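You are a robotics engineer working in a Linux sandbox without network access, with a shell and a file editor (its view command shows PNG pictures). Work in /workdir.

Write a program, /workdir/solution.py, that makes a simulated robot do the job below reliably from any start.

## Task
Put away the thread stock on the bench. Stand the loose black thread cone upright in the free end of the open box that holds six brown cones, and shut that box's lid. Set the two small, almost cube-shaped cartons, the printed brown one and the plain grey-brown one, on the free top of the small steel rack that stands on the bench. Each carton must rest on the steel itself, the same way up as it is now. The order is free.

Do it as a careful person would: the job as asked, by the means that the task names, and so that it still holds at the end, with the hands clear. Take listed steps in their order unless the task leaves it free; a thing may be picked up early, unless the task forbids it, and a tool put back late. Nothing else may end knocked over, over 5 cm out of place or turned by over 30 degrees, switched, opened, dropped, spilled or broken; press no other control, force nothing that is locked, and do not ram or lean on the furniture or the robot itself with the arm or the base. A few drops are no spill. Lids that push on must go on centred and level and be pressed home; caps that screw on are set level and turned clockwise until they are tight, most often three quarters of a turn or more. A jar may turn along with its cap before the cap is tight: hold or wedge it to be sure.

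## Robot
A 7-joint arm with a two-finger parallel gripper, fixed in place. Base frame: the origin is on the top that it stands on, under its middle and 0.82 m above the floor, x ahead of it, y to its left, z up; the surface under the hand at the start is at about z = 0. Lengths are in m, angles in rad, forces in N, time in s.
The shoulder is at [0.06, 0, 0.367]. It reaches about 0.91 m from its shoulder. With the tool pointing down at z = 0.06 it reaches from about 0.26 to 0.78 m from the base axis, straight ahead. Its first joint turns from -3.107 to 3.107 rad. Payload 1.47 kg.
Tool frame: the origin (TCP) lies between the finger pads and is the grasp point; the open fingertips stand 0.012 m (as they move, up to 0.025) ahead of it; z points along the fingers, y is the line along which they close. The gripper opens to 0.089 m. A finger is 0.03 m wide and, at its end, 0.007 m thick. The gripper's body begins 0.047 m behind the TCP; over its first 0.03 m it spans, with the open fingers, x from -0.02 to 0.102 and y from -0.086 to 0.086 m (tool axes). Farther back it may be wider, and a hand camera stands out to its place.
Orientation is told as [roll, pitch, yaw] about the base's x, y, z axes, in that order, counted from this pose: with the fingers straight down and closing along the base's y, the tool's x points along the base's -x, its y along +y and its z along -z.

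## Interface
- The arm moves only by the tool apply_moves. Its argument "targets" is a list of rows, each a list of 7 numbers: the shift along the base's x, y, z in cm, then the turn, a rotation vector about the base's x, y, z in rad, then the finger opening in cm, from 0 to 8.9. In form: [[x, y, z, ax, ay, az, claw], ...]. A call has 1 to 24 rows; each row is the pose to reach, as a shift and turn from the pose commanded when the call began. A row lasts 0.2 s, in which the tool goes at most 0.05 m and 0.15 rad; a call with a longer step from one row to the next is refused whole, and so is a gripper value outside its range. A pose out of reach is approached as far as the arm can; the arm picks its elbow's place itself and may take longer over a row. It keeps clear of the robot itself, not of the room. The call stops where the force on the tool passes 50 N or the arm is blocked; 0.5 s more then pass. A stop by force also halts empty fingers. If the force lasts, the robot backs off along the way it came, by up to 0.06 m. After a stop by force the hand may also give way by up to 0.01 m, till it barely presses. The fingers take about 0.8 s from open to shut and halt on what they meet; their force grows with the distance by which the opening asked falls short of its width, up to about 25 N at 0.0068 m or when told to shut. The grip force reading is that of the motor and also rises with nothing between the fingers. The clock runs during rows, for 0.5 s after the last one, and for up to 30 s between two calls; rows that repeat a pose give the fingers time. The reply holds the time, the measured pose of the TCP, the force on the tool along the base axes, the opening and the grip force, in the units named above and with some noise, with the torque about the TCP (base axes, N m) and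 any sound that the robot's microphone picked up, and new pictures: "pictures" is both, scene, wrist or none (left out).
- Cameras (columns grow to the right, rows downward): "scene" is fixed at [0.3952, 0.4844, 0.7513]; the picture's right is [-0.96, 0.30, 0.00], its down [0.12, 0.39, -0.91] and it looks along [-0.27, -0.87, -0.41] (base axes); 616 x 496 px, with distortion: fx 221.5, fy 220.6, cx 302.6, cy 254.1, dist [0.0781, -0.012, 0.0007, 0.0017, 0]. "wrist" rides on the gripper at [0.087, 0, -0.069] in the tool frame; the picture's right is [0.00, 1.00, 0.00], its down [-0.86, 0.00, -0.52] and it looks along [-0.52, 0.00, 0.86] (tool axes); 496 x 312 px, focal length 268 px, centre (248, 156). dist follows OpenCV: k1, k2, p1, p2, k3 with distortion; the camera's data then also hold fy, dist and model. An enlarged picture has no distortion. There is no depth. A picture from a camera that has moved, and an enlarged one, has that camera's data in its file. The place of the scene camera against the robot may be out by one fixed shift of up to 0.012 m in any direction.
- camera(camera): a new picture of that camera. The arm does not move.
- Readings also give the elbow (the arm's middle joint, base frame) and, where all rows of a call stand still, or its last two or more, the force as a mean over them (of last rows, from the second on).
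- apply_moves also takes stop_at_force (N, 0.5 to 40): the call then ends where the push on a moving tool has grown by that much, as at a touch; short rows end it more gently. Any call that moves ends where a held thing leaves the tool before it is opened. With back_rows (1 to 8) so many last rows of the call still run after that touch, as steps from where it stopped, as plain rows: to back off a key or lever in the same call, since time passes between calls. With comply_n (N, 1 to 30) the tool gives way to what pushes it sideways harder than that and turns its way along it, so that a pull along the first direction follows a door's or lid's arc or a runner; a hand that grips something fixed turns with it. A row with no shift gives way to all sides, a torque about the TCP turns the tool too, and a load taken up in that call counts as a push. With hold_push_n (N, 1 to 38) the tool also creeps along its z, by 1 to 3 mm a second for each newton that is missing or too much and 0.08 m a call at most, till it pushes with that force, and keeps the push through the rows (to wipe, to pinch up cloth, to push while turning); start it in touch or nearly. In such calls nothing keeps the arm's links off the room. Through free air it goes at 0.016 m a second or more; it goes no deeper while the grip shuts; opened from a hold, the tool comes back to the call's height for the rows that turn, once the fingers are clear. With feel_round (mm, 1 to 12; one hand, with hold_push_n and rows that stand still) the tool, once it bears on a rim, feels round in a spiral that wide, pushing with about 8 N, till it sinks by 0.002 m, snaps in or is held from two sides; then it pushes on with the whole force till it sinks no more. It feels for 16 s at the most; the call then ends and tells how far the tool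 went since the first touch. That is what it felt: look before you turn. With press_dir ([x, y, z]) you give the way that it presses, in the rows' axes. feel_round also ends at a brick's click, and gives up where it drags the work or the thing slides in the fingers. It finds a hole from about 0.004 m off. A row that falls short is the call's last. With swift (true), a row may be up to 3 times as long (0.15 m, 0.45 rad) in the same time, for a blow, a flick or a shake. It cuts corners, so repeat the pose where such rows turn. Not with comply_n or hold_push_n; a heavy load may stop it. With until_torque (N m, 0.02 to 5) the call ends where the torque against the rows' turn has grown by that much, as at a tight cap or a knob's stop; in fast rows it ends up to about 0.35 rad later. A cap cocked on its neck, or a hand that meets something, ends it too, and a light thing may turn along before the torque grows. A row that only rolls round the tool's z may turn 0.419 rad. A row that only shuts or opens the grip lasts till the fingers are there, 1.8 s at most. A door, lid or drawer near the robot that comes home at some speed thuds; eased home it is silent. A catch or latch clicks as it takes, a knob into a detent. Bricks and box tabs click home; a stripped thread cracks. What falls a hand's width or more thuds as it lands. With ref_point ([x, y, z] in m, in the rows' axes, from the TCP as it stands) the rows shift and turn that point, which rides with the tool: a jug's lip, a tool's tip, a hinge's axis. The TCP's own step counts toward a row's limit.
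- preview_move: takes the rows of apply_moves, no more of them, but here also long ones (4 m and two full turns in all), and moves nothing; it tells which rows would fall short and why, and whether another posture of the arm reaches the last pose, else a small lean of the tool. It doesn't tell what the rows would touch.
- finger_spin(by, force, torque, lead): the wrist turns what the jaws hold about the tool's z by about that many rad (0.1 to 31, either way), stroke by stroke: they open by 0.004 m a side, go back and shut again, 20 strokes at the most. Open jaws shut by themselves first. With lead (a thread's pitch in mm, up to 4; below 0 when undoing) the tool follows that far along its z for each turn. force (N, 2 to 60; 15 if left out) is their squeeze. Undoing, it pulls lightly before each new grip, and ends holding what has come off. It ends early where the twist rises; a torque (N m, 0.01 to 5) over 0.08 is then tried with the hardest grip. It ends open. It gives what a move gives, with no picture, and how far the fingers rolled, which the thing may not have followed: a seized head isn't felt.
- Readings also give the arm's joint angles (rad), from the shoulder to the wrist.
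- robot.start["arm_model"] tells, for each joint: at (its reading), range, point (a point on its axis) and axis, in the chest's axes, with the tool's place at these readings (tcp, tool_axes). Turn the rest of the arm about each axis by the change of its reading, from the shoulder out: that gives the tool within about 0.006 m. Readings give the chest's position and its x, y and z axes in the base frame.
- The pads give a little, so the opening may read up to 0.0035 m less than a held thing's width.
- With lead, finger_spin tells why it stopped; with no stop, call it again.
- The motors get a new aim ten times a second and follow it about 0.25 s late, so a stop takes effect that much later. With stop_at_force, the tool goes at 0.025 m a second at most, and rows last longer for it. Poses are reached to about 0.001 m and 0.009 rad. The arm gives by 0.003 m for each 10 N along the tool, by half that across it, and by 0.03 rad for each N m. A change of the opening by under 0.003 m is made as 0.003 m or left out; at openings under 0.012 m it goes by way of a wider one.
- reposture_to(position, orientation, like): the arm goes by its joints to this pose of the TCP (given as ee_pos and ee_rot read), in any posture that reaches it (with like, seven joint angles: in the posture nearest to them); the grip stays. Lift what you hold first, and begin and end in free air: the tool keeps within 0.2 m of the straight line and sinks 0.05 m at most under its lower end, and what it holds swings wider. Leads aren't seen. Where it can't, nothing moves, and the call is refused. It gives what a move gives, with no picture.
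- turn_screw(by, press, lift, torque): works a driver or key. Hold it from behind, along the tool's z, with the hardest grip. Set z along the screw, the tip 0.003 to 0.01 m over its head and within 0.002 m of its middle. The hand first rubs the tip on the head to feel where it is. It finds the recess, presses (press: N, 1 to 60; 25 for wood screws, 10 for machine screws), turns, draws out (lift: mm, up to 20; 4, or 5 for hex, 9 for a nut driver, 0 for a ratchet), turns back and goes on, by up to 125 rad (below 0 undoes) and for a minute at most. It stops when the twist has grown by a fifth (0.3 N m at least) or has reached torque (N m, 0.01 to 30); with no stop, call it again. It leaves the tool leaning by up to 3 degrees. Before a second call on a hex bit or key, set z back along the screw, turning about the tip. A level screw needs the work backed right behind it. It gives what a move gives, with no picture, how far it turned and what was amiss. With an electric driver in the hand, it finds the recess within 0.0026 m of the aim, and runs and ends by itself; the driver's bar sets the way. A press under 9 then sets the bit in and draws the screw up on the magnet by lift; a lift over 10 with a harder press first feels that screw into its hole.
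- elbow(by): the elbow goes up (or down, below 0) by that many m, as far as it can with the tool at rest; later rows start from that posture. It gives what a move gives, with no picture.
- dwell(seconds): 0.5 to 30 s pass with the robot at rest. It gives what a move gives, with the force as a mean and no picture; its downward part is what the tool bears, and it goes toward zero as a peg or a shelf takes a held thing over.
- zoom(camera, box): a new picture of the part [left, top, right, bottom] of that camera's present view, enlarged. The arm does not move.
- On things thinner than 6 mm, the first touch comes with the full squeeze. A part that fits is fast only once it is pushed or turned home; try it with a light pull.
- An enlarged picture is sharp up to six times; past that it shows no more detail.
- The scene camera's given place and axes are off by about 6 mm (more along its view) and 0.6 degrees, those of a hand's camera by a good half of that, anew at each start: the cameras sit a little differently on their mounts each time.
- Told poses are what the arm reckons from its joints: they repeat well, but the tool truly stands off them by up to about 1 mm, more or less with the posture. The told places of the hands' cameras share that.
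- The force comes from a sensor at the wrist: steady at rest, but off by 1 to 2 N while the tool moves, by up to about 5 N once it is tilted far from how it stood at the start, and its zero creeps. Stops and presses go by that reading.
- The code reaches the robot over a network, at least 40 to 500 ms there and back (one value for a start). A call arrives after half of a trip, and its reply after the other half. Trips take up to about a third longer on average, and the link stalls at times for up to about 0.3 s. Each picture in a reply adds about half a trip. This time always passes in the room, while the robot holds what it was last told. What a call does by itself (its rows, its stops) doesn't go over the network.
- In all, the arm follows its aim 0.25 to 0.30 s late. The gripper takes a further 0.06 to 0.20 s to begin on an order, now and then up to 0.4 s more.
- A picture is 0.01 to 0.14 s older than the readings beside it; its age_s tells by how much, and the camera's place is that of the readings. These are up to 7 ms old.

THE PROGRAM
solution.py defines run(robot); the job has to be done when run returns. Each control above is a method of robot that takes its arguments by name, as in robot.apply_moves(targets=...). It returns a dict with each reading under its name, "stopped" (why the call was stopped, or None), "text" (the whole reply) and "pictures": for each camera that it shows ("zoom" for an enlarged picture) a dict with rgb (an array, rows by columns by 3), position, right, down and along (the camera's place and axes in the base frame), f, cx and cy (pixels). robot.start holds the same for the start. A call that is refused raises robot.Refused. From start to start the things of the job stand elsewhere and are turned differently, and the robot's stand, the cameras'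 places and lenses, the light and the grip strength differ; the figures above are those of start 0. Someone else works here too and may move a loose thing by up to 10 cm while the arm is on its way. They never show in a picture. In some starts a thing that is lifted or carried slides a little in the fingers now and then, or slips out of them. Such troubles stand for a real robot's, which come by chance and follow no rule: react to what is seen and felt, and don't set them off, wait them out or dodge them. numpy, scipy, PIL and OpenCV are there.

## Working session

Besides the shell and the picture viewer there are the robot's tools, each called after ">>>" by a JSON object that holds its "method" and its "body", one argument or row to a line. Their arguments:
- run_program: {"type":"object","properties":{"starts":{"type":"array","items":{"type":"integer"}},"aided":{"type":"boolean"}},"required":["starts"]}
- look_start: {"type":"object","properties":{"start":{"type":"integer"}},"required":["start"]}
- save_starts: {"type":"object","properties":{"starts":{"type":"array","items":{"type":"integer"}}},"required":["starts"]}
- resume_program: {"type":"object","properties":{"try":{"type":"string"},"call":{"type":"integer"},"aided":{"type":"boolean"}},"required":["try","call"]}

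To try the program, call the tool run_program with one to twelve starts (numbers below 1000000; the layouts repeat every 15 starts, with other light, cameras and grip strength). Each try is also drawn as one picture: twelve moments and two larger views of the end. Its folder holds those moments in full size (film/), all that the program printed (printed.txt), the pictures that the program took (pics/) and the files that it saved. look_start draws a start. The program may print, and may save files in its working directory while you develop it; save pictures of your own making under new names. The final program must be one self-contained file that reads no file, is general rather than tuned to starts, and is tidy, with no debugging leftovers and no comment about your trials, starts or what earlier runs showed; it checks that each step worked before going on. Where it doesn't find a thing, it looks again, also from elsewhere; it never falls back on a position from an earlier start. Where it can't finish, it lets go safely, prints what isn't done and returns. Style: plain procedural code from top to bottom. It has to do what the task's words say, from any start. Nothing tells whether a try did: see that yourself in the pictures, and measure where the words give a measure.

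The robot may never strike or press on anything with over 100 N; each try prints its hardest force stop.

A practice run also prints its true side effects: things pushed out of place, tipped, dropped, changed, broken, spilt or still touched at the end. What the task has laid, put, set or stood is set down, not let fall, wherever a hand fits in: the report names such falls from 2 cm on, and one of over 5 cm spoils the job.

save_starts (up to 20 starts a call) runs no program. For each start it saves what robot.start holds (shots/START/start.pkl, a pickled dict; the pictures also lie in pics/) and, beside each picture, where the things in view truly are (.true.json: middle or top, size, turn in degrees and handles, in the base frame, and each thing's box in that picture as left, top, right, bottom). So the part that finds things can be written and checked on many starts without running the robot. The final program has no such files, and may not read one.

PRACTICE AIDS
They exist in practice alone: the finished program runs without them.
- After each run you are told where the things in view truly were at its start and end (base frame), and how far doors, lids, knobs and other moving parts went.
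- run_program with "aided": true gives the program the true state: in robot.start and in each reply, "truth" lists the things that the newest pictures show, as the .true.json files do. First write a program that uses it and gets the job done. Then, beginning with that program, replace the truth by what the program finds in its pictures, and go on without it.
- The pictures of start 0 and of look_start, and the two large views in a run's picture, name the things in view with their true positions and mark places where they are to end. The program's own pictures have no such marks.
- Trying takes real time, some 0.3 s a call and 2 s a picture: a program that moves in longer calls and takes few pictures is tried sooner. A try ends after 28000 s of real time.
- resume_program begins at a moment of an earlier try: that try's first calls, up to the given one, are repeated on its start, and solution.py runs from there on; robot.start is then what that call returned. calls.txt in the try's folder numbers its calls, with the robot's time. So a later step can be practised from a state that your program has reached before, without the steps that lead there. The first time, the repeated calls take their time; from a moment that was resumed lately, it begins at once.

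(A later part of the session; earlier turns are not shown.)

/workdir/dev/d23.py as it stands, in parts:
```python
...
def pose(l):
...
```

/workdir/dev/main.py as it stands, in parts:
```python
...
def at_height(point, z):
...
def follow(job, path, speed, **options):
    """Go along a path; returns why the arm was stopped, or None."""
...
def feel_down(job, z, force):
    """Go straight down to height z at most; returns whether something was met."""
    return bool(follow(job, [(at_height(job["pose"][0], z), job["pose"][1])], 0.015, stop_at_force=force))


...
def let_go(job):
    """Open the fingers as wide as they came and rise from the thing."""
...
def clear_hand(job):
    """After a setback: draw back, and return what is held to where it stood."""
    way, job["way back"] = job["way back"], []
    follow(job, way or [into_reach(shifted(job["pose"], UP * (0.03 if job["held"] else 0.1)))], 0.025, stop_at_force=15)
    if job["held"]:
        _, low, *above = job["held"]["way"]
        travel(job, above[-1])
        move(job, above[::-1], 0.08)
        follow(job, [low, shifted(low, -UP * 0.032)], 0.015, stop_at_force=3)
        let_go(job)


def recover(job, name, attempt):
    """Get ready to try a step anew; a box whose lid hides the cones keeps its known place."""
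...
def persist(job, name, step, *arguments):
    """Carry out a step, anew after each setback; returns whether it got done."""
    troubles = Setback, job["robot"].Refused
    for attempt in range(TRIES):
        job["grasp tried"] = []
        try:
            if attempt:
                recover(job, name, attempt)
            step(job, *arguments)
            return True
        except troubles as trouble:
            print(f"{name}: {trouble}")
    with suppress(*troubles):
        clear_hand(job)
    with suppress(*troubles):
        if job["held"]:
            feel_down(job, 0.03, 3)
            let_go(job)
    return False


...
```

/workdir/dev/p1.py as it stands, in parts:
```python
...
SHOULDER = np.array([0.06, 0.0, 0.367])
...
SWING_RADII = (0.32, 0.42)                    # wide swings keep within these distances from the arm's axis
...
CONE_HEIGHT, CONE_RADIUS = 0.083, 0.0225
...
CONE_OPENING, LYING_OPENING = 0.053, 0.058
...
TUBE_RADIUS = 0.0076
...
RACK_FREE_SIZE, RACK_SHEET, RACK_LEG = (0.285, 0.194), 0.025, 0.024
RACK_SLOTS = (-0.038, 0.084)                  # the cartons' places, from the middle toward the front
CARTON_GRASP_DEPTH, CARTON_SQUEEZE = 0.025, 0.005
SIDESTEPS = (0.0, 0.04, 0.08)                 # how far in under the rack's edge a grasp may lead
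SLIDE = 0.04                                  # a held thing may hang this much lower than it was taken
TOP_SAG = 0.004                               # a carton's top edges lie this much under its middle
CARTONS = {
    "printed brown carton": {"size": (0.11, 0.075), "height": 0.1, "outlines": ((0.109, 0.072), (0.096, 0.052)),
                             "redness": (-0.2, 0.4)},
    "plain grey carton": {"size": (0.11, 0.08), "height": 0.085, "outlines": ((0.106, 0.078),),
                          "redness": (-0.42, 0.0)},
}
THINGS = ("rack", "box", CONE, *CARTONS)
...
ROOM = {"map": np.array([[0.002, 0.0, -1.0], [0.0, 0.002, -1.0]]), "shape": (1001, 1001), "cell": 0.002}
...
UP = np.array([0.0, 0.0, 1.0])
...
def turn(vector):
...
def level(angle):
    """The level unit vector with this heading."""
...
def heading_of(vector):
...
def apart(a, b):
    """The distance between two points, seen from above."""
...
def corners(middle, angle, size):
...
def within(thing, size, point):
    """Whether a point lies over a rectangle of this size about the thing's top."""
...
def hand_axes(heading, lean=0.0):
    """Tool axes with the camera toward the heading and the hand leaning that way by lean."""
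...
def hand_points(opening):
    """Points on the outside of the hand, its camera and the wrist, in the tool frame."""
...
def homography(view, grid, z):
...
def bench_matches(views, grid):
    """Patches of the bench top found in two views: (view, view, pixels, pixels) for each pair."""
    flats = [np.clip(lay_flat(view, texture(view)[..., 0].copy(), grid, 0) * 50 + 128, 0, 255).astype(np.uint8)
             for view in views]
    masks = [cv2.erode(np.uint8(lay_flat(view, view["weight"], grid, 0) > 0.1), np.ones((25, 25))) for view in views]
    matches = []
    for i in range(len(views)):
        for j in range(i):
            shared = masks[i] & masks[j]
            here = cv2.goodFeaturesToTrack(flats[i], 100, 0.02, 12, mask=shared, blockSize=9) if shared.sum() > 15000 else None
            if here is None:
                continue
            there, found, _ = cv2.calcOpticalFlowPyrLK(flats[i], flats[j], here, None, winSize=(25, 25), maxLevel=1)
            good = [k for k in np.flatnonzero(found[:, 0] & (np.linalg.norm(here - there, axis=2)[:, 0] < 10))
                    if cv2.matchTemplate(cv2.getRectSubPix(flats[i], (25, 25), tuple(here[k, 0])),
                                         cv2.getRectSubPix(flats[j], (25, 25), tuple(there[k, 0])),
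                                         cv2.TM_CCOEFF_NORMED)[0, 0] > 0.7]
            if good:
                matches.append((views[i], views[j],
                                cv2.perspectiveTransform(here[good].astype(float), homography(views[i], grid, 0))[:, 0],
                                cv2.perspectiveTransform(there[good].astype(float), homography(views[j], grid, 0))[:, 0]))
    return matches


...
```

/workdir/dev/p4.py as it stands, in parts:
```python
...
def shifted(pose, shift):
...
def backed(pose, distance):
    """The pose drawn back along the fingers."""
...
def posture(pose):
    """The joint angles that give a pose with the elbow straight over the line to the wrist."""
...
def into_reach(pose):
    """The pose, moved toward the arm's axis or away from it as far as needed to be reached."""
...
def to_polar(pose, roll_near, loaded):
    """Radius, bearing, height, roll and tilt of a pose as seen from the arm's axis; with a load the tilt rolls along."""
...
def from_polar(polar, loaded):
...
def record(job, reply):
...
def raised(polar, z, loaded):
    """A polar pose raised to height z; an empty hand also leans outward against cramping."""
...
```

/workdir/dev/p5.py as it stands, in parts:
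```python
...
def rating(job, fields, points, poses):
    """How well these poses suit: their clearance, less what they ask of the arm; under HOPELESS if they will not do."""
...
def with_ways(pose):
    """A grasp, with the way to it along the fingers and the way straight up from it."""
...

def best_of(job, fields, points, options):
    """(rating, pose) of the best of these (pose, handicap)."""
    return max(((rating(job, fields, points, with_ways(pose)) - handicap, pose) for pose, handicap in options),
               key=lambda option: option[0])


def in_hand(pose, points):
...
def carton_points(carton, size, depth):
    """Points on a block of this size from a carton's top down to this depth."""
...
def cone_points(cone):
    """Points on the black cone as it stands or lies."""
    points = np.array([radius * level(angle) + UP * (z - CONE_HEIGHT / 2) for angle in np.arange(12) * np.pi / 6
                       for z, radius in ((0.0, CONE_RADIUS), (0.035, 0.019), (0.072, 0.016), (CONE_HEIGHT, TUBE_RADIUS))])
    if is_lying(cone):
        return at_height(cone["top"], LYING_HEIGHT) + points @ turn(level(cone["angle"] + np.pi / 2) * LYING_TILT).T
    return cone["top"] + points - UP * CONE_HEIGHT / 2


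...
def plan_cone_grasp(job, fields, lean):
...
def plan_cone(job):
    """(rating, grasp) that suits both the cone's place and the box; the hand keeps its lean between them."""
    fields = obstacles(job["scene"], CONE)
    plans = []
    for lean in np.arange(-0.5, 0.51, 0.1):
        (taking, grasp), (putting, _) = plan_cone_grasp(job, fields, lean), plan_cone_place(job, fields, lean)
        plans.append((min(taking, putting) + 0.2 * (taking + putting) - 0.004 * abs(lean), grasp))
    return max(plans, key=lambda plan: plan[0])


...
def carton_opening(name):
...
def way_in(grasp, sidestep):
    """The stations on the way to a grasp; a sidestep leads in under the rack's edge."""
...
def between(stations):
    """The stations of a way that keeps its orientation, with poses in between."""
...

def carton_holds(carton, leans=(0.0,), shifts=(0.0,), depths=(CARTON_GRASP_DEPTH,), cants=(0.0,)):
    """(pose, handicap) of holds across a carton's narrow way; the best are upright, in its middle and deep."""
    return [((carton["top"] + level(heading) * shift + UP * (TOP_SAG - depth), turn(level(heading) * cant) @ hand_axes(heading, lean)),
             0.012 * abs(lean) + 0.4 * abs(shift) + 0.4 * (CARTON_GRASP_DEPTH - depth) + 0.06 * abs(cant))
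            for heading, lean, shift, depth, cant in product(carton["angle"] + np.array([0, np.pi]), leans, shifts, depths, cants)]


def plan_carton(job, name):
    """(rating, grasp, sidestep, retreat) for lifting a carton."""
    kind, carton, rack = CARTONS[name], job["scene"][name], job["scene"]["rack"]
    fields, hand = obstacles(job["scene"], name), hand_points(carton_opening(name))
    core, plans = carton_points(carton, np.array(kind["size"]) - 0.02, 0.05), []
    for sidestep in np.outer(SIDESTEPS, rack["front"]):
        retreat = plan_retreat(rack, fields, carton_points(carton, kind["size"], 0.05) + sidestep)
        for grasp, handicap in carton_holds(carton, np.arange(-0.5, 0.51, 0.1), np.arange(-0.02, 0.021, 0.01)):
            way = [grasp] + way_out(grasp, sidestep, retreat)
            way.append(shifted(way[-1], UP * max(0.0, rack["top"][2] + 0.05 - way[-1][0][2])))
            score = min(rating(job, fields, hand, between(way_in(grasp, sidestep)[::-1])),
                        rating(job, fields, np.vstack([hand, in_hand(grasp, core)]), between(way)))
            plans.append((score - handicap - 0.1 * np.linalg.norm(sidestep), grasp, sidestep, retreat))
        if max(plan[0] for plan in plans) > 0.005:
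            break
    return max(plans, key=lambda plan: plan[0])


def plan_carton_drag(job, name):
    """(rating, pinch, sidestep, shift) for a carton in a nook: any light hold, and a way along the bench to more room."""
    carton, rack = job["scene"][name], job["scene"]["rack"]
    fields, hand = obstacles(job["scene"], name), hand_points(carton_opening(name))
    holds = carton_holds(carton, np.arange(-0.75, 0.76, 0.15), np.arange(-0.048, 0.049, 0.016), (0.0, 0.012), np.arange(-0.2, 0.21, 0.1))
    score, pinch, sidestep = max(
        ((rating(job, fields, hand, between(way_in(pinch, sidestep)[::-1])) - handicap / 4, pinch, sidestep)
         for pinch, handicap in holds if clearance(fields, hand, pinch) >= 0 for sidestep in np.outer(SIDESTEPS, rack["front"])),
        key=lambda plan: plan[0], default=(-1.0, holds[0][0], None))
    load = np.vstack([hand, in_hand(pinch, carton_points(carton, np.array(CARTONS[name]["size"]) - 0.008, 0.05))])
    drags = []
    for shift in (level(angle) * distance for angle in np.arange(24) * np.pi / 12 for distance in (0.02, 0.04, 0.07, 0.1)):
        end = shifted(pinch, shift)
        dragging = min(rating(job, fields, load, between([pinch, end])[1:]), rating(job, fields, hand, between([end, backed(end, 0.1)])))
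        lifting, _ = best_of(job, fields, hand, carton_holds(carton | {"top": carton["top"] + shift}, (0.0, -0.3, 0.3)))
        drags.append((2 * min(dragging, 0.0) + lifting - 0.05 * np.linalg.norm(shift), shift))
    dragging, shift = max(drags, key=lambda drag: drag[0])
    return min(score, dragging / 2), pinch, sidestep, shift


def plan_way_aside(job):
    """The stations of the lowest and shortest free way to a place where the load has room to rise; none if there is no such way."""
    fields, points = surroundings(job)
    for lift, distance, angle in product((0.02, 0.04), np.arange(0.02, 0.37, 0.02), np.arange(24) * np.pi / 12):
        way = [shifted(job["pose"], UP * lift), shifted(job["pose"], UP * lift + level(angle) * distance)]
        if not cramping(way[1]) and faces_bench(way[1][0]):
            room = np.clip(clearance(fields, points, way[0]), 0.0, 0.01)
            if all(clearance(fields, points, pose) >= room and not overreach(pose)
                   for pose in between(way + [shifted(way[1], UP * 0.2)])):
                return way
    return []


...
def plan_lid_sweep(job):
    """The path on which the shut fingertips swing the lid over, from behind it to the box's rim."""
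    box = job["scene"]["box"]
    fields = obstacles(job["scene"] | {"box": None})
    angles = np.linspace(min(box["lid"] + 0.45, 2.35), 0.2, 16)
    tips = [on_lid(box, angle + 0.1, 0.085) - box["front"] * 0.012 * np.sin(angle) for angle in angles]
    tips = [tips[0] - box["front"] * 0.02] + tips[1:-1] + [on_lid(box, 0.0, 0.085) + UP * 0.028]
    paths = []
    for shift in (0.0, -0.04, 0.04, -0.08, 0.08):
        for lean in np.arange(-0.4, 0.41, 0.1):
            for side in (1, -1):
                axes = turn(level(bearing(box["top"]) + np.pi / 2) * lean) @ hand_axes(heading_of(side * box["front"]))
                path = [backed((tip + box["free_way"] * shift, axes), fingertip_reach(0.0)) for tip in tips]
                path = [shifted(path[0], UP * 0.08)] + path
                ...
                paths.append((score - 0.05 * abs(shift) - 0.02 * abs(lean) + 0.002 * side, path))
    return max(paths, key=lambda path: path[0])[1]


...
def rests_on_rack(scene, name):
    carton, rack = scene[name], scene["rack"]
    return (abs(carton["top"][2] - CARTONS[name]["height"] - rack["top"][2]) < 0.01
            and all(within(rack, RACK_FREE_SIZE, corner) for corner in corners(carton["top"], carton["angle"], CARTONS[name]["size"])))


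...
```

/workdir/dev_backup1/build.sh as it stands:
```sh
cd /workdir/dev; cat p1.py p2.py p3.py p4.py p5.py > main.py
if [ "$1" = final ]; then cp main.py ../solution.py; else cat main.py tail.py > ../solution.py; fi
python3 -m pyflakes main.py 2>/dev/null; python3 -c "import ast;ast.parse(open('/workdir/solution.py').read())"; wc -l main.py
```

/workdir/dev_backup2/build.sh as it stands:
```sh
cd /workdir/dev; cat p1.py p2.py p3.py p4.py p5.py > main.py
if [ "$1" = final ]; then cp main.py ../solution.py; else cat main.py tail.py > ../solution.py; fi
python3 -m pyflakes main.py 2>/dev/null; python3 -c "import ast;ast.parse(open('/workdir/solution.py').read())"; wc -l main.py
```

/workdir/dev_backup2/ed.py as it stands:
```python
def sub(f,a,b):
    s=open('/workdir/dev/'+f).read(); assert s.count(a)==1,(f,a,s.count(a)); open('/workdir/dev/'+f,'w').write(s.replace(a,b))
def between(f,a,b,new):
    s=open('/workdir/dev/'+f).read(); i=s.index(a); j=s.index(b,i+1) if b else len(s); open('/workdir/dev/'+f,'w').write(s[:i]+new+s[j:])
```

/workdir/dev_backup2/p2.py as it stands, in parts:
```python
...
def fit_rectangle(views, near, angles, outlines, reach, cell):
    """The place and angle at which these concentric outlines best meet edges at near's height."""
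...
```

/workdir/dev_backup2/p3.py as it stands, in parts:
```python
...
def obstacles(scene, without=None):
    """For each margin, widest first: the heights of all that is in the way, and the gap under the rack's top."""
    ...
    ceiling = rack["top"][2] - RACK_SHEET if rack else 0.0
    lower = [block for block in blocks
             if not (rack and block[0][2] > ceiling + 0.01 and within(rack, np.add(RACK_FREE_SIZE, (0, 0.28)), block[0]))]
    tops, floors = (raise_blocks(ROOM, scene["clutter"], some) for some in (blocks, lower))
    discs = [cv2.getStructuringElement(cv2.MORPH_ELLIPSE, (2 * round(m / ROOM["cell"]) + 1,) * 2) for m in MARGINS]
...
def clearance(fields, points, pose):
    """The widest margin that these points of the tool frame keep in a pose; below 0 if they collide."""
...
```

```bash
cd /workdir/dev; cat > e_tmp.py <<'EOF'
from ed import *
sub('p4.py','''    return bool(follow(job, [(at_height(job["pose"][0], z), job["pose"][1])], 0.015, stop_at_force=force))
''','''    stopped = follow(job, [(at_height(job["pose"][0], z), job["pose"][1])], 0.015, stop_at_force=force)
    return bool(stopped) and "blocked" not in stopped
''')
sub('p5.py','''            if attempt:
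                recover(job, name, attempt)''','''            if attempt or job["held"]:
                recover(job, name, attempt)''')
sub('p5.py','''        if job["held"]:
            feel_down(job, 0.03, 3)
            let_go(job)
''','''        if job["held"] and feel_down(job, 0.02, 3):
            let_go(job)
''')
EOF
python3 e_tmp.py; sh build.sh; grep -h "stopped in\|fell short" ../runs/0[1-3]*/log.txt | sed 's/.*stopped in row [0-9]*: //; s/[0-9]\+/N/g' | cut -c1-60 | sort | uniq -c | sort -rn | head; awk 'length>130' main.py | wc -l;  awk 'length>120' main.py | wc -l
```

```text
1496 main.py
    374 the force on the tool changed by as much as was asked; the c
     57 the held thing left the tool; the commanded pose is now the 
     20 the arm was blocked (arm near the robot's body); the command
     16 the arm was blocked (forearm on the robot's body); the comma
     14 black cone: the arm fell short
     11 plain grey carton: the arm fell short
      9 the force on the tool passed its limit at N N (the readings 
      8 lid: the arm fell short
      6 printed brown carton: the arm fell short
      1 the arm was blocked (hand on something outside); the command
9
33
```

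```bash
cd /workdir/dev; cat > e_tmp.py <<'EOF'
from ed import *
sub('p4.py','''    return bool(stopped) and "blocked" not in stopped
''','''    return "force" in (stopped or "")
''')
EOF
python3 e_tmp.py; sh build.sh final; awk 'length>125 {print FILENAME": "FNR": "length}' p?.py; grep -n "^def \|^class " main.py | wc -l; python3 - <<'EOF'
import re
s=open('/workdir/dev/main.py').read()
for n in re.findall(r'^def (\w+)',s,re.M)+re.findall(r'\b([A-Z][A-Z_]{2,})\b(?=.*=)',s):
    if len(re.findall(r'\b'+n+r'\b',s))<2: print('unused',n)
EOF
```

```text
1496 main.py
p1.py: 238: 127
p3.py: 173: 137
p4.py: 166: 134
p4.py: 186: 127
p4.py: 220: 127
p5.py: 215: 130
p5.py: 262: 127
p5.py: 282: 135
p5.py: 284: 131
p5.py: 309: 137
p5.py: 312: 129
p5.py: 318: 137
p5.py: 326: 132
p5.py: 344: 131
p5.py: 492: 135
141
```

```bash
cd /workdir/dev; awk 'length>120 {print FILENAME":"FNR": "$0}' p?.py
```

```text
p1.py:156:             "lens": np.array([[picture["f"], 0, picture["cx"] - 0.5], [0, picture["f"], picture["cy"] - 0.5], [0, 0, 1]])}
p1.py:238:             here = cv2.goodFeaturesToTrack(flats[i], 100, 0.02, 12, mask=shared, blockSize=9) if shared.sum() > 15000 else None
p1.py:249:                                 cv2.perspectiveTransform(there[good].astype(float), homography(views[j], grid, 0))[:, 0]))
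p2.py:52:     return fit_rectangle(views, rough["top"], rough["angle"] + np.radians(np.arange(-3, 3.1, 0.5)), outlines, 0.003, 0.0005)
p3.py:134:             if filled > 0.6 and filled - around > 0.3 and kind["redness"][0] < redness < kind["redness"][1] and light > -0.6:
p3.py:154:     for out, along in ((open_way * width / 2, rack["front"] * depth / 2), (rack["front"] * depth / 2, open_way * width / 2)):
p3.py:173:         corner = rack["top"] + rack["front"] * (RACK_FREE_SIZE[0] - RACK_LEG) / 2 + rack["open_way"] * (RACK_FREE_SIZE[1] - RACK_LEG) / 2
p3.py:187:         blocks.append((box["top"] + box["free_way"] * (taken - length / 2) / 2, box["angle"], (taken + length / 2, width)))
p3.py:229:              if not (rack and block[0][2] > ceiling + 0.01 and within(rack, np.add(RACK_FREE_SIZE, (0, 0.28)), block[0]))]
p4.py:50:     return np.array([bearings[k], shoulders[k], 0.0, np.pi / 2 - shoulders[k] - slopes[k], twists[k], bends[k], rolls[k]])
p4.py:60:     """Radius, bearing, height, roll and tilt of a pose as seen from the arm's axis; with a load the tilt rolls along."""
p4.py:65:     return np.array([apart(pose[0], SHOULDER), angle, pose[0][2], roll, *(turn(-UP * (angle + roll * loaded)) @ tilt)[:2]])
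p4.py:166:             record(job, job["robot"].reposture_to(position=position.tolist(), orientation=orientation.tolist(), like=joints.tolist()))
p4.py:185:     stations = [start, raised(start, z, loaded), *np.linspace(*inner, swings and swings + 1), raised(end, z, loaded), end]
p4.py:186:     return [[into_reach(from_polar(polar, loaded)) for polar in np.linspace(a, b, 16)] for a, b in zip(stations, stations[1:])]
p4.py:200:     start, end = to_polar(job["pose"], -job["reading"]["joint angles"][6], loaded), to_polar(goal, -posture(goal)[6], loaded)
p4.py:220:     """Go to a pose round the arm's axis; by touch where room is short or a load sinks, in small steps while the arm twists."""
p5.py:22:     places = [(SWING_RADII[1], angle, -np.pi / 2) for angle in angles] + [(0.28, angle, np.pi / 2) for angle in angles[::-1]]
p5.py:168:                        for z, radius in ((0.0, CONE_RADIUS), (0.035, 0.019), (0.072, 0.016), (CONE_HEIGHT, TUBE_RADIUS))])
p5.py:215:         return max(((*plan_cone_grasp(job, fields, lean), lean) for lean in np.arange(-0.8, 0.61, 0.1)), key=lambda plan: plan[0])
p5.py:262:     """The stations on the way up from a grasp, short if it is high already; a retreat leads out from under the rack's edge."""
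p5.py:282:     return [((carton["top"] + level(heading) * shift + UP * (TOP_SAG - depth), turn(level(heading) * cant) @ hand_axes(heading, lean)),
p5.py:284:             for heading, lean, shift, depth, cant in product(carton["angle"] + np.array([0, np.pi]), leans, shifts, depths, cants)]
p5.py:306:     """(rating, pinch, sidestep, shift) for a carton in a nook: any light hold, and a way along the bench to more room."""
p5.py:309:     holds = carton_holds(carton, np.arange(-0.75, 0.76, 0.15), np.arange(-0.048, 0.049, 0.016), (0.0, 0.012), np.arange(-0.2, 0.21, 0.1))
p5.py:312:          for pinch, handicap in holds if clearance(fields, hand, pinch) >= 0 for sidestep in np.outer(SIDESTEPS, rack["front"])),
p5.py:316:     for shift in (level(angle) * distance for angle in np.arange(24) * np.pi / 12 for distance in (0.02, 0.04, 0.07, 0.1)):
p5.py:318:         dragging = min(rating(job, fields, load, between([pinch, end])[1:]), rating(job, fields, hand, between([end, backed(end, 0.1)])))
p5.py:326:     """The stations of the lowest and shortest free way to a place where the load has room to rise; none if there is no such way."""
p5.py:344:     tops = [rack["top"] + rack["front"] * slot + rack["open_way"] * 0.008 + UP * (kind["height"] - TOP_SAG) for slot in RACK_SLOTS]
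p5.py:385:                    "own points": in_hand(grasp, points), "points": in_hand(grasp, np.vstack([points, points - UP * SLIDE]))}
p5.py:492:             and all(within(rack, RACK_FREE_SIZE, corner) for corner in corners(carton["top"], carton["angle"], CARTONS[name]["size"])))
p5.py:603:     scene = dict.fromkeys(THINGS) | {"other cones": [], "bare spots": [], "clutter": np.zeros(ROOM["shape"], np.float32)}
```

```bash
cd /workdir/dev; cp -r /workdir/dev /workdir/dev_backup3 2>/dev/null; cat > e_tmp.py <<'EOF'
from ed import *
sub('p1.py','''             "lens": np.array([[picture["f"], 0, picture["cx"] - 0.5], [0, picture["f"], picture["cy"] - 0.5], [0, 0, 1]])}'''[1:],
'''            "lens": np.array([[picture["f"], 0, picture["cx"] - 0.5],
                              [0, picture["f"], picture["cy"] - 0.5], [0, 0, 1]])}''')
sub('p1.py','''            here = cv2.goodFeaturesToTrack(flats[i], 100, 0.02, 12, mask=shared, blockSize=9) if shared.sum() > 15000 else None
''','''            if shared.sum() <= 15000:
                continue
            here = cv2.goodFeaturesToTrack(flats[i], 100, 0.02, 12, mask=shared, blockSize=9)
''')
sub('p1.py','''                matches.append((views[i], views[j],
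                                cv2.perspectiveTransform(here[good].astype(float), homography(views[i], grid, 0))[:, 0],
                                cv2.perspectiveTransform(there[good].astype(float), homography(views[j], grid, 0))[:, 0]))
''','''                pixels = [cv2.perspectiveTransform(cells[good].astype(float), homography(view, grid, 0))[:, 0]
                          for view, cells in ((views[i], here), (views[j], there))]
                matches.append((views[i], views[j], *pixels))
''')
sub('p2.py','''    return fit_rectangle(views, rough["top"], rough["angle"] + np.radians(np.arange(-3, 3.1, 0.5)), outlines, 0.003, 0.0005)
''','''    angles = rough["angle"] + np.radians(np.arange(-3, 3.1, 0.5))
    return fit_rectangle(views, rough["top"], angles, outlines, 0.003, 0.0005)
''')
sub('p3.py','''            if filled > 0.6 and filled - around > 0.3 and kind["redness"][0] < redness < kind["redness"][1] and light > -0.6:
''','''            coloured_alike = kind["redness"][0] < redness < kind["redness"][1] and light > -0.6
            if filled > 0.6 and filled - around > 0.3 and coloured_alike:
''')
sub('p3.py','''    for out, along in ((open_way * width / 2, rack["front"] * depth / 2), (rack["front"] * depth / 2, open_way * width / 2)):
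''','''    to_side, to_front = open_way * width / 2, rack["front"] * depth / 2
    for out, along in ((to_side, to_front), (to_front, to_side)):
''')
sub('p3.py','''        corner = rack["top"] + rack["front"] * (RACK_FREE_SIZE[0] - RACK_LEG) / 2 + rack["open_way"] * (RACK_FREE_SIZE[1] - RACK_LEG) / 2
''','''        ahead, aside = (np.array(RACK_FREE_SIZE) - RACK_LEG) / 2
        corner = rack["top"] + rack["front"] * ahead + rack["open_way"] * aside
''')
sub('p3.py','''        blocks.append((box["top"] + box["free_way"] * (taken - length / 2) / 2, box["angle"], (taken + length / 2, width)))
''','''        filled = taken + length / 2
        blocks.append((box["top"] + box["free_way"] * (filled - length) / 2, box["angle"], (filled, width)))
''')
sub('p3.py','''    lower = [block for block in blocks
             if not (rack and block[0][2] > ceiling + 0.01 and within(rack, np.add(RACK_FREE_SIZE, (0, 0.28)), block[0]))]
''','''    lower = [(top, angle, size) for top, angle, size in blocks
             if not (rack and top[2] > ceiling + 0.01 and within(rack, np.add(RACK_FREE_SIZE, (0, 0.28)), top))]
''')
sub('p4.py','''    return np.array([bearings[k], shoulders[k], 0.0, np.pi / 2 - shoulders[k] - slopes[k], twists[k], bends[k], rolls[k]])
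''','''    elbow = np.pi / 2 - shoulders[k] - slopes[k]
    return np.array([bearings[k], shoulders[k], 0.0, elbow, twists[k], bends[k], rolls[k]])
''')
sub('p4.py','''"""Radius, bearing, height, roll and tilt of a pose as seen from the arm's axis; with a load the tilt rolls along."""''',
'''"""Radius, bearing, height, roll and tilt of a pose about the arm's axis; with a load the tilt rolls along."""''')
sub('p4.py','''    return np.array([apart(pose[0], SHOULDER), angle, pose[0][2], roll, *(turn(-UP * (angle + roll * loaded)) @ tilt)[:2]])
''','''    tilt_x, tilt_y, _ = turn(-UP * (angle + roll * loaded)) @ tilt
    return np.array([apart(pose[0], SHOULDER), angle, pose[0][2], roll, tilt_x, tilt_y])
''')
sub('p4.py','''            record(job, job["robot"].reposture_to(position=position.tolist(), orientation=orientation.tolist(), like=joints.tolist()))
''','''            record(job, job["robot"].reposture_to(position=position.tolist(), orientation=orientation.tolist(),
                                                  like=joints.tolist()))
''')
sub('p4.py','''    stations = [start, raised(start, z, loaded), *np.linspace(*inner, swings and swings + 1), raised(end, z, loaded), end]
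    return [[into_reach(from_polar(polar, loaded)) for polar in np.linspace(a, b, 16)] for a, b in zip(stations, stations[1:])]
''','''    arc = np.linspace(*inner, swings + 1) if swings else []
    stations = [start, raised(start, z, loaded), *arc, raised(end, z, loaded), end]
    return [[into_reach(from_polar(polar, loaded)) for polar in np.linspace(a, b, 16)]
            for a, b in zip(stations, stations[1:])]
''')
sub('p4.py','''    start, end = to_polar(job["pose"], -job["reading"]["joint angles"][6], loaded), to_polar(goal, -posture(goal)[6], loaded)
''','''    start = to_polar(job["pose"], -job["reading"]["joint angles"][6], loaded)
    end = to_polar(goal, -posture(goal)[6], loaded)
''')
sub('p4.py','''"""Go to a pose round the arm's axis; by touch where room is short or a load sinks, in small steps while the arm twists."""''',
'''"""Go to a pose round the arm's axis; by touch where room is short or a load sinks, in steps while it twists."""''')
sub('p5.py','''    places = [(SWING_RADII[1], angle, -np.pi / 2) for angle in angles] + [(0.28, angle, np.pi / 2) for angle in angles[::-1]]
''','''    places = [(SWING_RADII[1], angle, -np.pi / 2) for angle in angles]
    places += [(0.28, angle, np.pi / 2) for angle in angles[::-1]]
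''')
sub('p5.py','''    points = np.array([radius * level(angle) + UP * (z - CONE_HEIGHT / 2) for angle in np.arange(12) * np.pi / 6
                       for z, radius in ((0.0, CONE_RADIUS), (0.035, 0.019), (0.072, 0.016), (CONE_HEIGHT, TUBE_RADIUS))])
''','''    profile = (0.0, CONE_RADIUS), (0.035, 0.019), (0.072, 0.016), (CONE_HEIGHT, TUBE_RADIUS)
    points = np.array([radius * level(angle) + UP * (z - CONE_HEIGHT / 2)
                       for angle in np.arange(12) * np.pi / 6 for z, radius in profile])
''')
sub('p5.py','''        return max(((*plan_cone_grasp(job, fields, lean), lean) for lean in np.arange(-0.8, 0.61, 0.1)), key=lambda plan: plan[0])
''','''        return best((*plan_cone_grasp(job, fields, lean), lean) for lean in np.arange(-0.8, 0.61, 0.1))
''')
sub('p5.py','''def best_of(job, fields, points, options):
    """(rating, pose) of the best of these (pose, handicap)."""
    return max(((rating(job, fields, points, with_ways(pose)) - handicap, pose) for pose, handicap in options),
               key=lambda option: option[0])
''','''def best(plans):
    """The plan whose first item, its rating, is highest."""
    return max(plans, key=lambda plan: plan[0])


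def best_pose(job, fields, points, options):
    """(rating, pose) of the best of these (pose, handicap)."""
    return best((rating(job, fields, points, with_ways(pose)) - handicap, pose) for pose, handicap in options)
''')
s=open('/workdir/dev/p5.py').read()
i=s.index('def best_pose')
s=s[:i]+s[i:].replace('max(plans, key=lambda plan: plan[0])','best(plans)').replace('max(drags, key=lambda drag: drag[0])','best(drags)').replace('max(paths, key=lambda path: path[0])','best(paths)').replace('best_of(','best_pose(')
open('/workdir/dev/p5.py','w').write(s)
sub('p5.py','''    return best_pose(job, fields, hand_points(CONE_OPENING),
                   [((point, hand_axes(heading, lean)), 0.0) for heading in np.radians(np.arange(0, 360, 15))])
''','''    options = [((point, hand_axes(heading, lean)), 0.0) for heading in np.radians(np.arange(0, 360, 15))]
    return best_pose(job, fields, hand_points(CONE_OPENING), options)
''')
sub('p5.py','''    return best_pose(job, fields, hand_points(CONE_OPENING),
                   [((middle + box["front"] * shift, hand_axes(heading_of(box["front"]) + angle, lean)),
                     0.1 * abs(shift) + 0.0005 * abs(angle))
                    for shift in (0.0, 0.007, 0.014) for angle in np.radians(np.arange(-180, 180, 15))])
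''','''    options = [((middle + box["front"] * shift, hand_axes(heading_of(box["front"]) + angle, lean)),
                0.1 * abs(shift) + 0.0005 * abs(angle))
               for shift in (0.0, 0.007, 0.014) for angle in np.radians(np.arange(-180, 180, 15))]
    return best_pose(job, fields, hand_points(CONE_OPENING), options)
''')
sub('p5.py','''"""The stations on the way up from a grasp, short if it is high already; a retreat leads out from under the rack's edge."""''',
'''"""The stations on the way up from a grasp, short if it is high; a retreat leads out from under the rack."""''')
between('p5.py','def carton_holds','def plan_carton(','''def carton_holds(carton, leans=(0.0,), shifts=(0.0,), depths=(CARTON_GRASP_DEPTH,), cants=(0.0,)):
    """(pose, handicap) of holds across a carton's narrow way; the best are upright, in its middle and deep."""
    headings, holds = carton["angle"] + np.array([0, np.pi]), []
    for heading, lean, shift, depth, cant in product(headings, leans, shifts, depths, cants):
        point = carton["top"] + level(heading) * shift + UP * (TOP_SAG - depth)
        handicap = 0.012 * abs(lean) + 0.4 * abs(shift) + 0.4 * (CARTON_GRASP_DEPTH - depth) + 0.06 * abs(cant)
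        holds.append(((point, turn(level(heading) * cant) @ hand_axes(heading, lean)), handicap))
    return holds


''')
between('p5.py','def plan_carton_drag','def plan_way_aside','''def plan_carton_drag(job, name):
    """(rating, pinch, sidestep, shift) for a carton in a nook: any light hold, and a way to drag it to more room."""
    carton, rack = job["scene"][name], job["scene"]["rack"]
    fields, hand = obstacles(job["scene"], name), hand_points(carton_opening(name))
    holds = carton_holds(carton, leans=np.arange(-0.75, 0.76, 0.15), shifts=np.arange(-0.048, 0.049, 0.016),
                         depths=(0.0, 0.012), cants=np.arange(-0.2, 0.21, 0.1))
    holds = [(pinch, handicap) for pinch, handicap in holds if clearance(fields, hand, pinch) >= 0]
    if not holds:
        return -1.0, None, None, None
    score, pinch, sidestep = best(
        (rating(job, fields, hand, between(way_in(pinch, sidestep)[::-1])) - handicap / 4, pinch, sidestep)
        for pinch, handicap in holds for sidestep in np.outer(SIDESTEPS, rack["front"]))
    load = np.vstack([hand, in_hand(pinch, carton_points(carton, np.array(CARTONS[name]["size"]) - 0.008, 0.05))])
    drags = []
    for angle, distance in product(np.arange(24) * np.pi / 12, (0.02, 0.04, 0.07, 0.1)):
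        shift = level(angle) * distance
        end = shifted(pinch, shift)
        dragging = min(rating(job, fields, load, between([pinch, end])[1:]),
                       rating(job, fields, hand, between([end, backed(end, 0.1)])))
        moved = carton | {"top": carton["top"] + shift}
        lifting, _ = best_pose(job, fields, hand, carton_holds(moved, leans=(0.0, -0.3, 0.3)))
        drags.append((2 * min(dragging, 0.0) + lifting - 0.05 * distance, shift))
    dragging, shift = best(drags)
    return min(score, dragging / 2), pinch, sidestep, shift


''')
sub('p5.py','''"""The stations of the lowest and shortest free way to a place where the load has room to rise; none if there is no such way."""''',
'''"""The stations of the lowest and shortest free way to a place where the load has room to rise, if any."""''')
sub('p5.py','''    tops = [rack["top"] + rack["front"] * slot + rack["open_way"] * 0.008 + UP * (kind["height"] - TOP_SAG) for slot in RACK_SLOTS]
''','''    tops = [rack["top"] + rack["front"] * slot + rack["open_way"] * 0.008 + UP * (kind["height"] - TOP_SAG)
            for slot in RACK_SLOTS]
''')
sub('p5.py','''    _, place = best_pose(job, obstacles(job["scene"], name), points,
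                       [((top + axes @ offset, axes), 0.025 * number + 0.002 * np.linalg.norm(axes - grasp[1]))
                        for number, top in enumerate(tops) for axes in turns])
''','''    options = [((top + axes @ offset, axes), 0.025 * number + 0.002 * np.linalg.norm(axes - grasp[1]))
               for number, top in enumerate(tops) for axes in turns]
    _, place = best_pose(job, obstacles(job["scene"], name), points, options)
''')
sub('p5.py','''                   "own points": in_hand(grasp, points), "points": in_hand(grasp, np.vstack([points, points - UP * SLIDE]))}
''','''                   "own points": in_hand(grasp, points),
                   "points": in_hand(grasp, np.vstack([points, points - UP * SLIDE]))}
''')
sub('p5.py','''    carton, rack = scene[name], scene["rack"]
    return (abs(carton["top"][2] - CARTONS[name]["height"] - rack["top"][2]) < 0.01
            and all(within(rack, RACK_FREE_SIZE, corner) for corner in corners(carton["top"], carton["angle"], CARTONS[name]["size"])))
''','''    kind, carton, rack = CARTONS[name], scene[name], scene["rack"]
    outline = corners(carton["top"], carton["angle"], kind["size"])
    return (abs(carton["top"][2] - kind["height"] - rack["top"][2]) < 0.01
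            and all(within(rack, RACK_FREE_SIZE, corner) for corner in outline))
''')
sub('p5.py','''    scene = dict.fromkeys(THINGS) | {"other cones": [], "bare spots": [], "clutter": np.zeros(ROOM["shape"], np.float32)}
''','''    scene = dict.fromkeys(THINGS)
    scene.update({"other cones": [], "bare spots": [], "clutter": np.zeros(ROOM["shape"], np.float32)})
''')
EOF
python3 e_tmp.py; sh build.sh final; awk 'length>120 {print FILENAME":"FNR": "$0}' p?.py; grep -n "best\b" p2.py p3.py | head -20; cd ..; timeout 200 python3 dev/d24.py 14 3
```

```text
1529 main.py
p2.py:16:    """The place and angle at which these concentric outlines best meet edges at near's height."""
p2.py:22:    best = {"score": -1.0}
p2.py:42:        if score > best["score"]:
p2.py:44:            best = {"score": score, "top": grid_point(local, column, row, near[2]), "angle": angle}
p2.py:45:    return best
p3.py:4:    """The height within span of top's at which the views agree best about this patch, and how well."""
p3.py:97:    best = {"score": least}
p3.py:105:        if score > best["score"]:
p3.py:106:            best = {"score": score, "top": grid_point(grid, column, row, 2 * LYING_HEIGHT), "angle": angle}
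p3.py:107:    return best if "top" in best else None
  print [0.284 0.392] -92 r=-0.061 | drag -0.001 [-0.07  0.02] z=[-0.3   0.   -0.96] 7s -> 0.019
  print [0.284 0.359] -73 r=-0.062 | drag 0.002 [-0.05  0.05] z=[-0.29  0.1  -0.95] 6s -> 0.017
scene 3 bad 2 of 14
```

```bash
cd /workdir/dev; sed -i 's/\bbest(/best_plan(/g' p5.py; sh build.sh final; awk 'length>120 {print FILENAME":"FNR": "$0}' p?.py; grep -n "best_plan" p5.py | wc -l; python3 -m pyflakes --version 2>&1 | head -1; cd ..; timeout 200 python3 dev/d24.py 3 3; grep -n -i "truth\|open(\|pickle\|start [0-9]" solution.py
```

```text
1529 main.py
9
python3.13: No module named pyflakes
scene 3 bad 0 of 3
```

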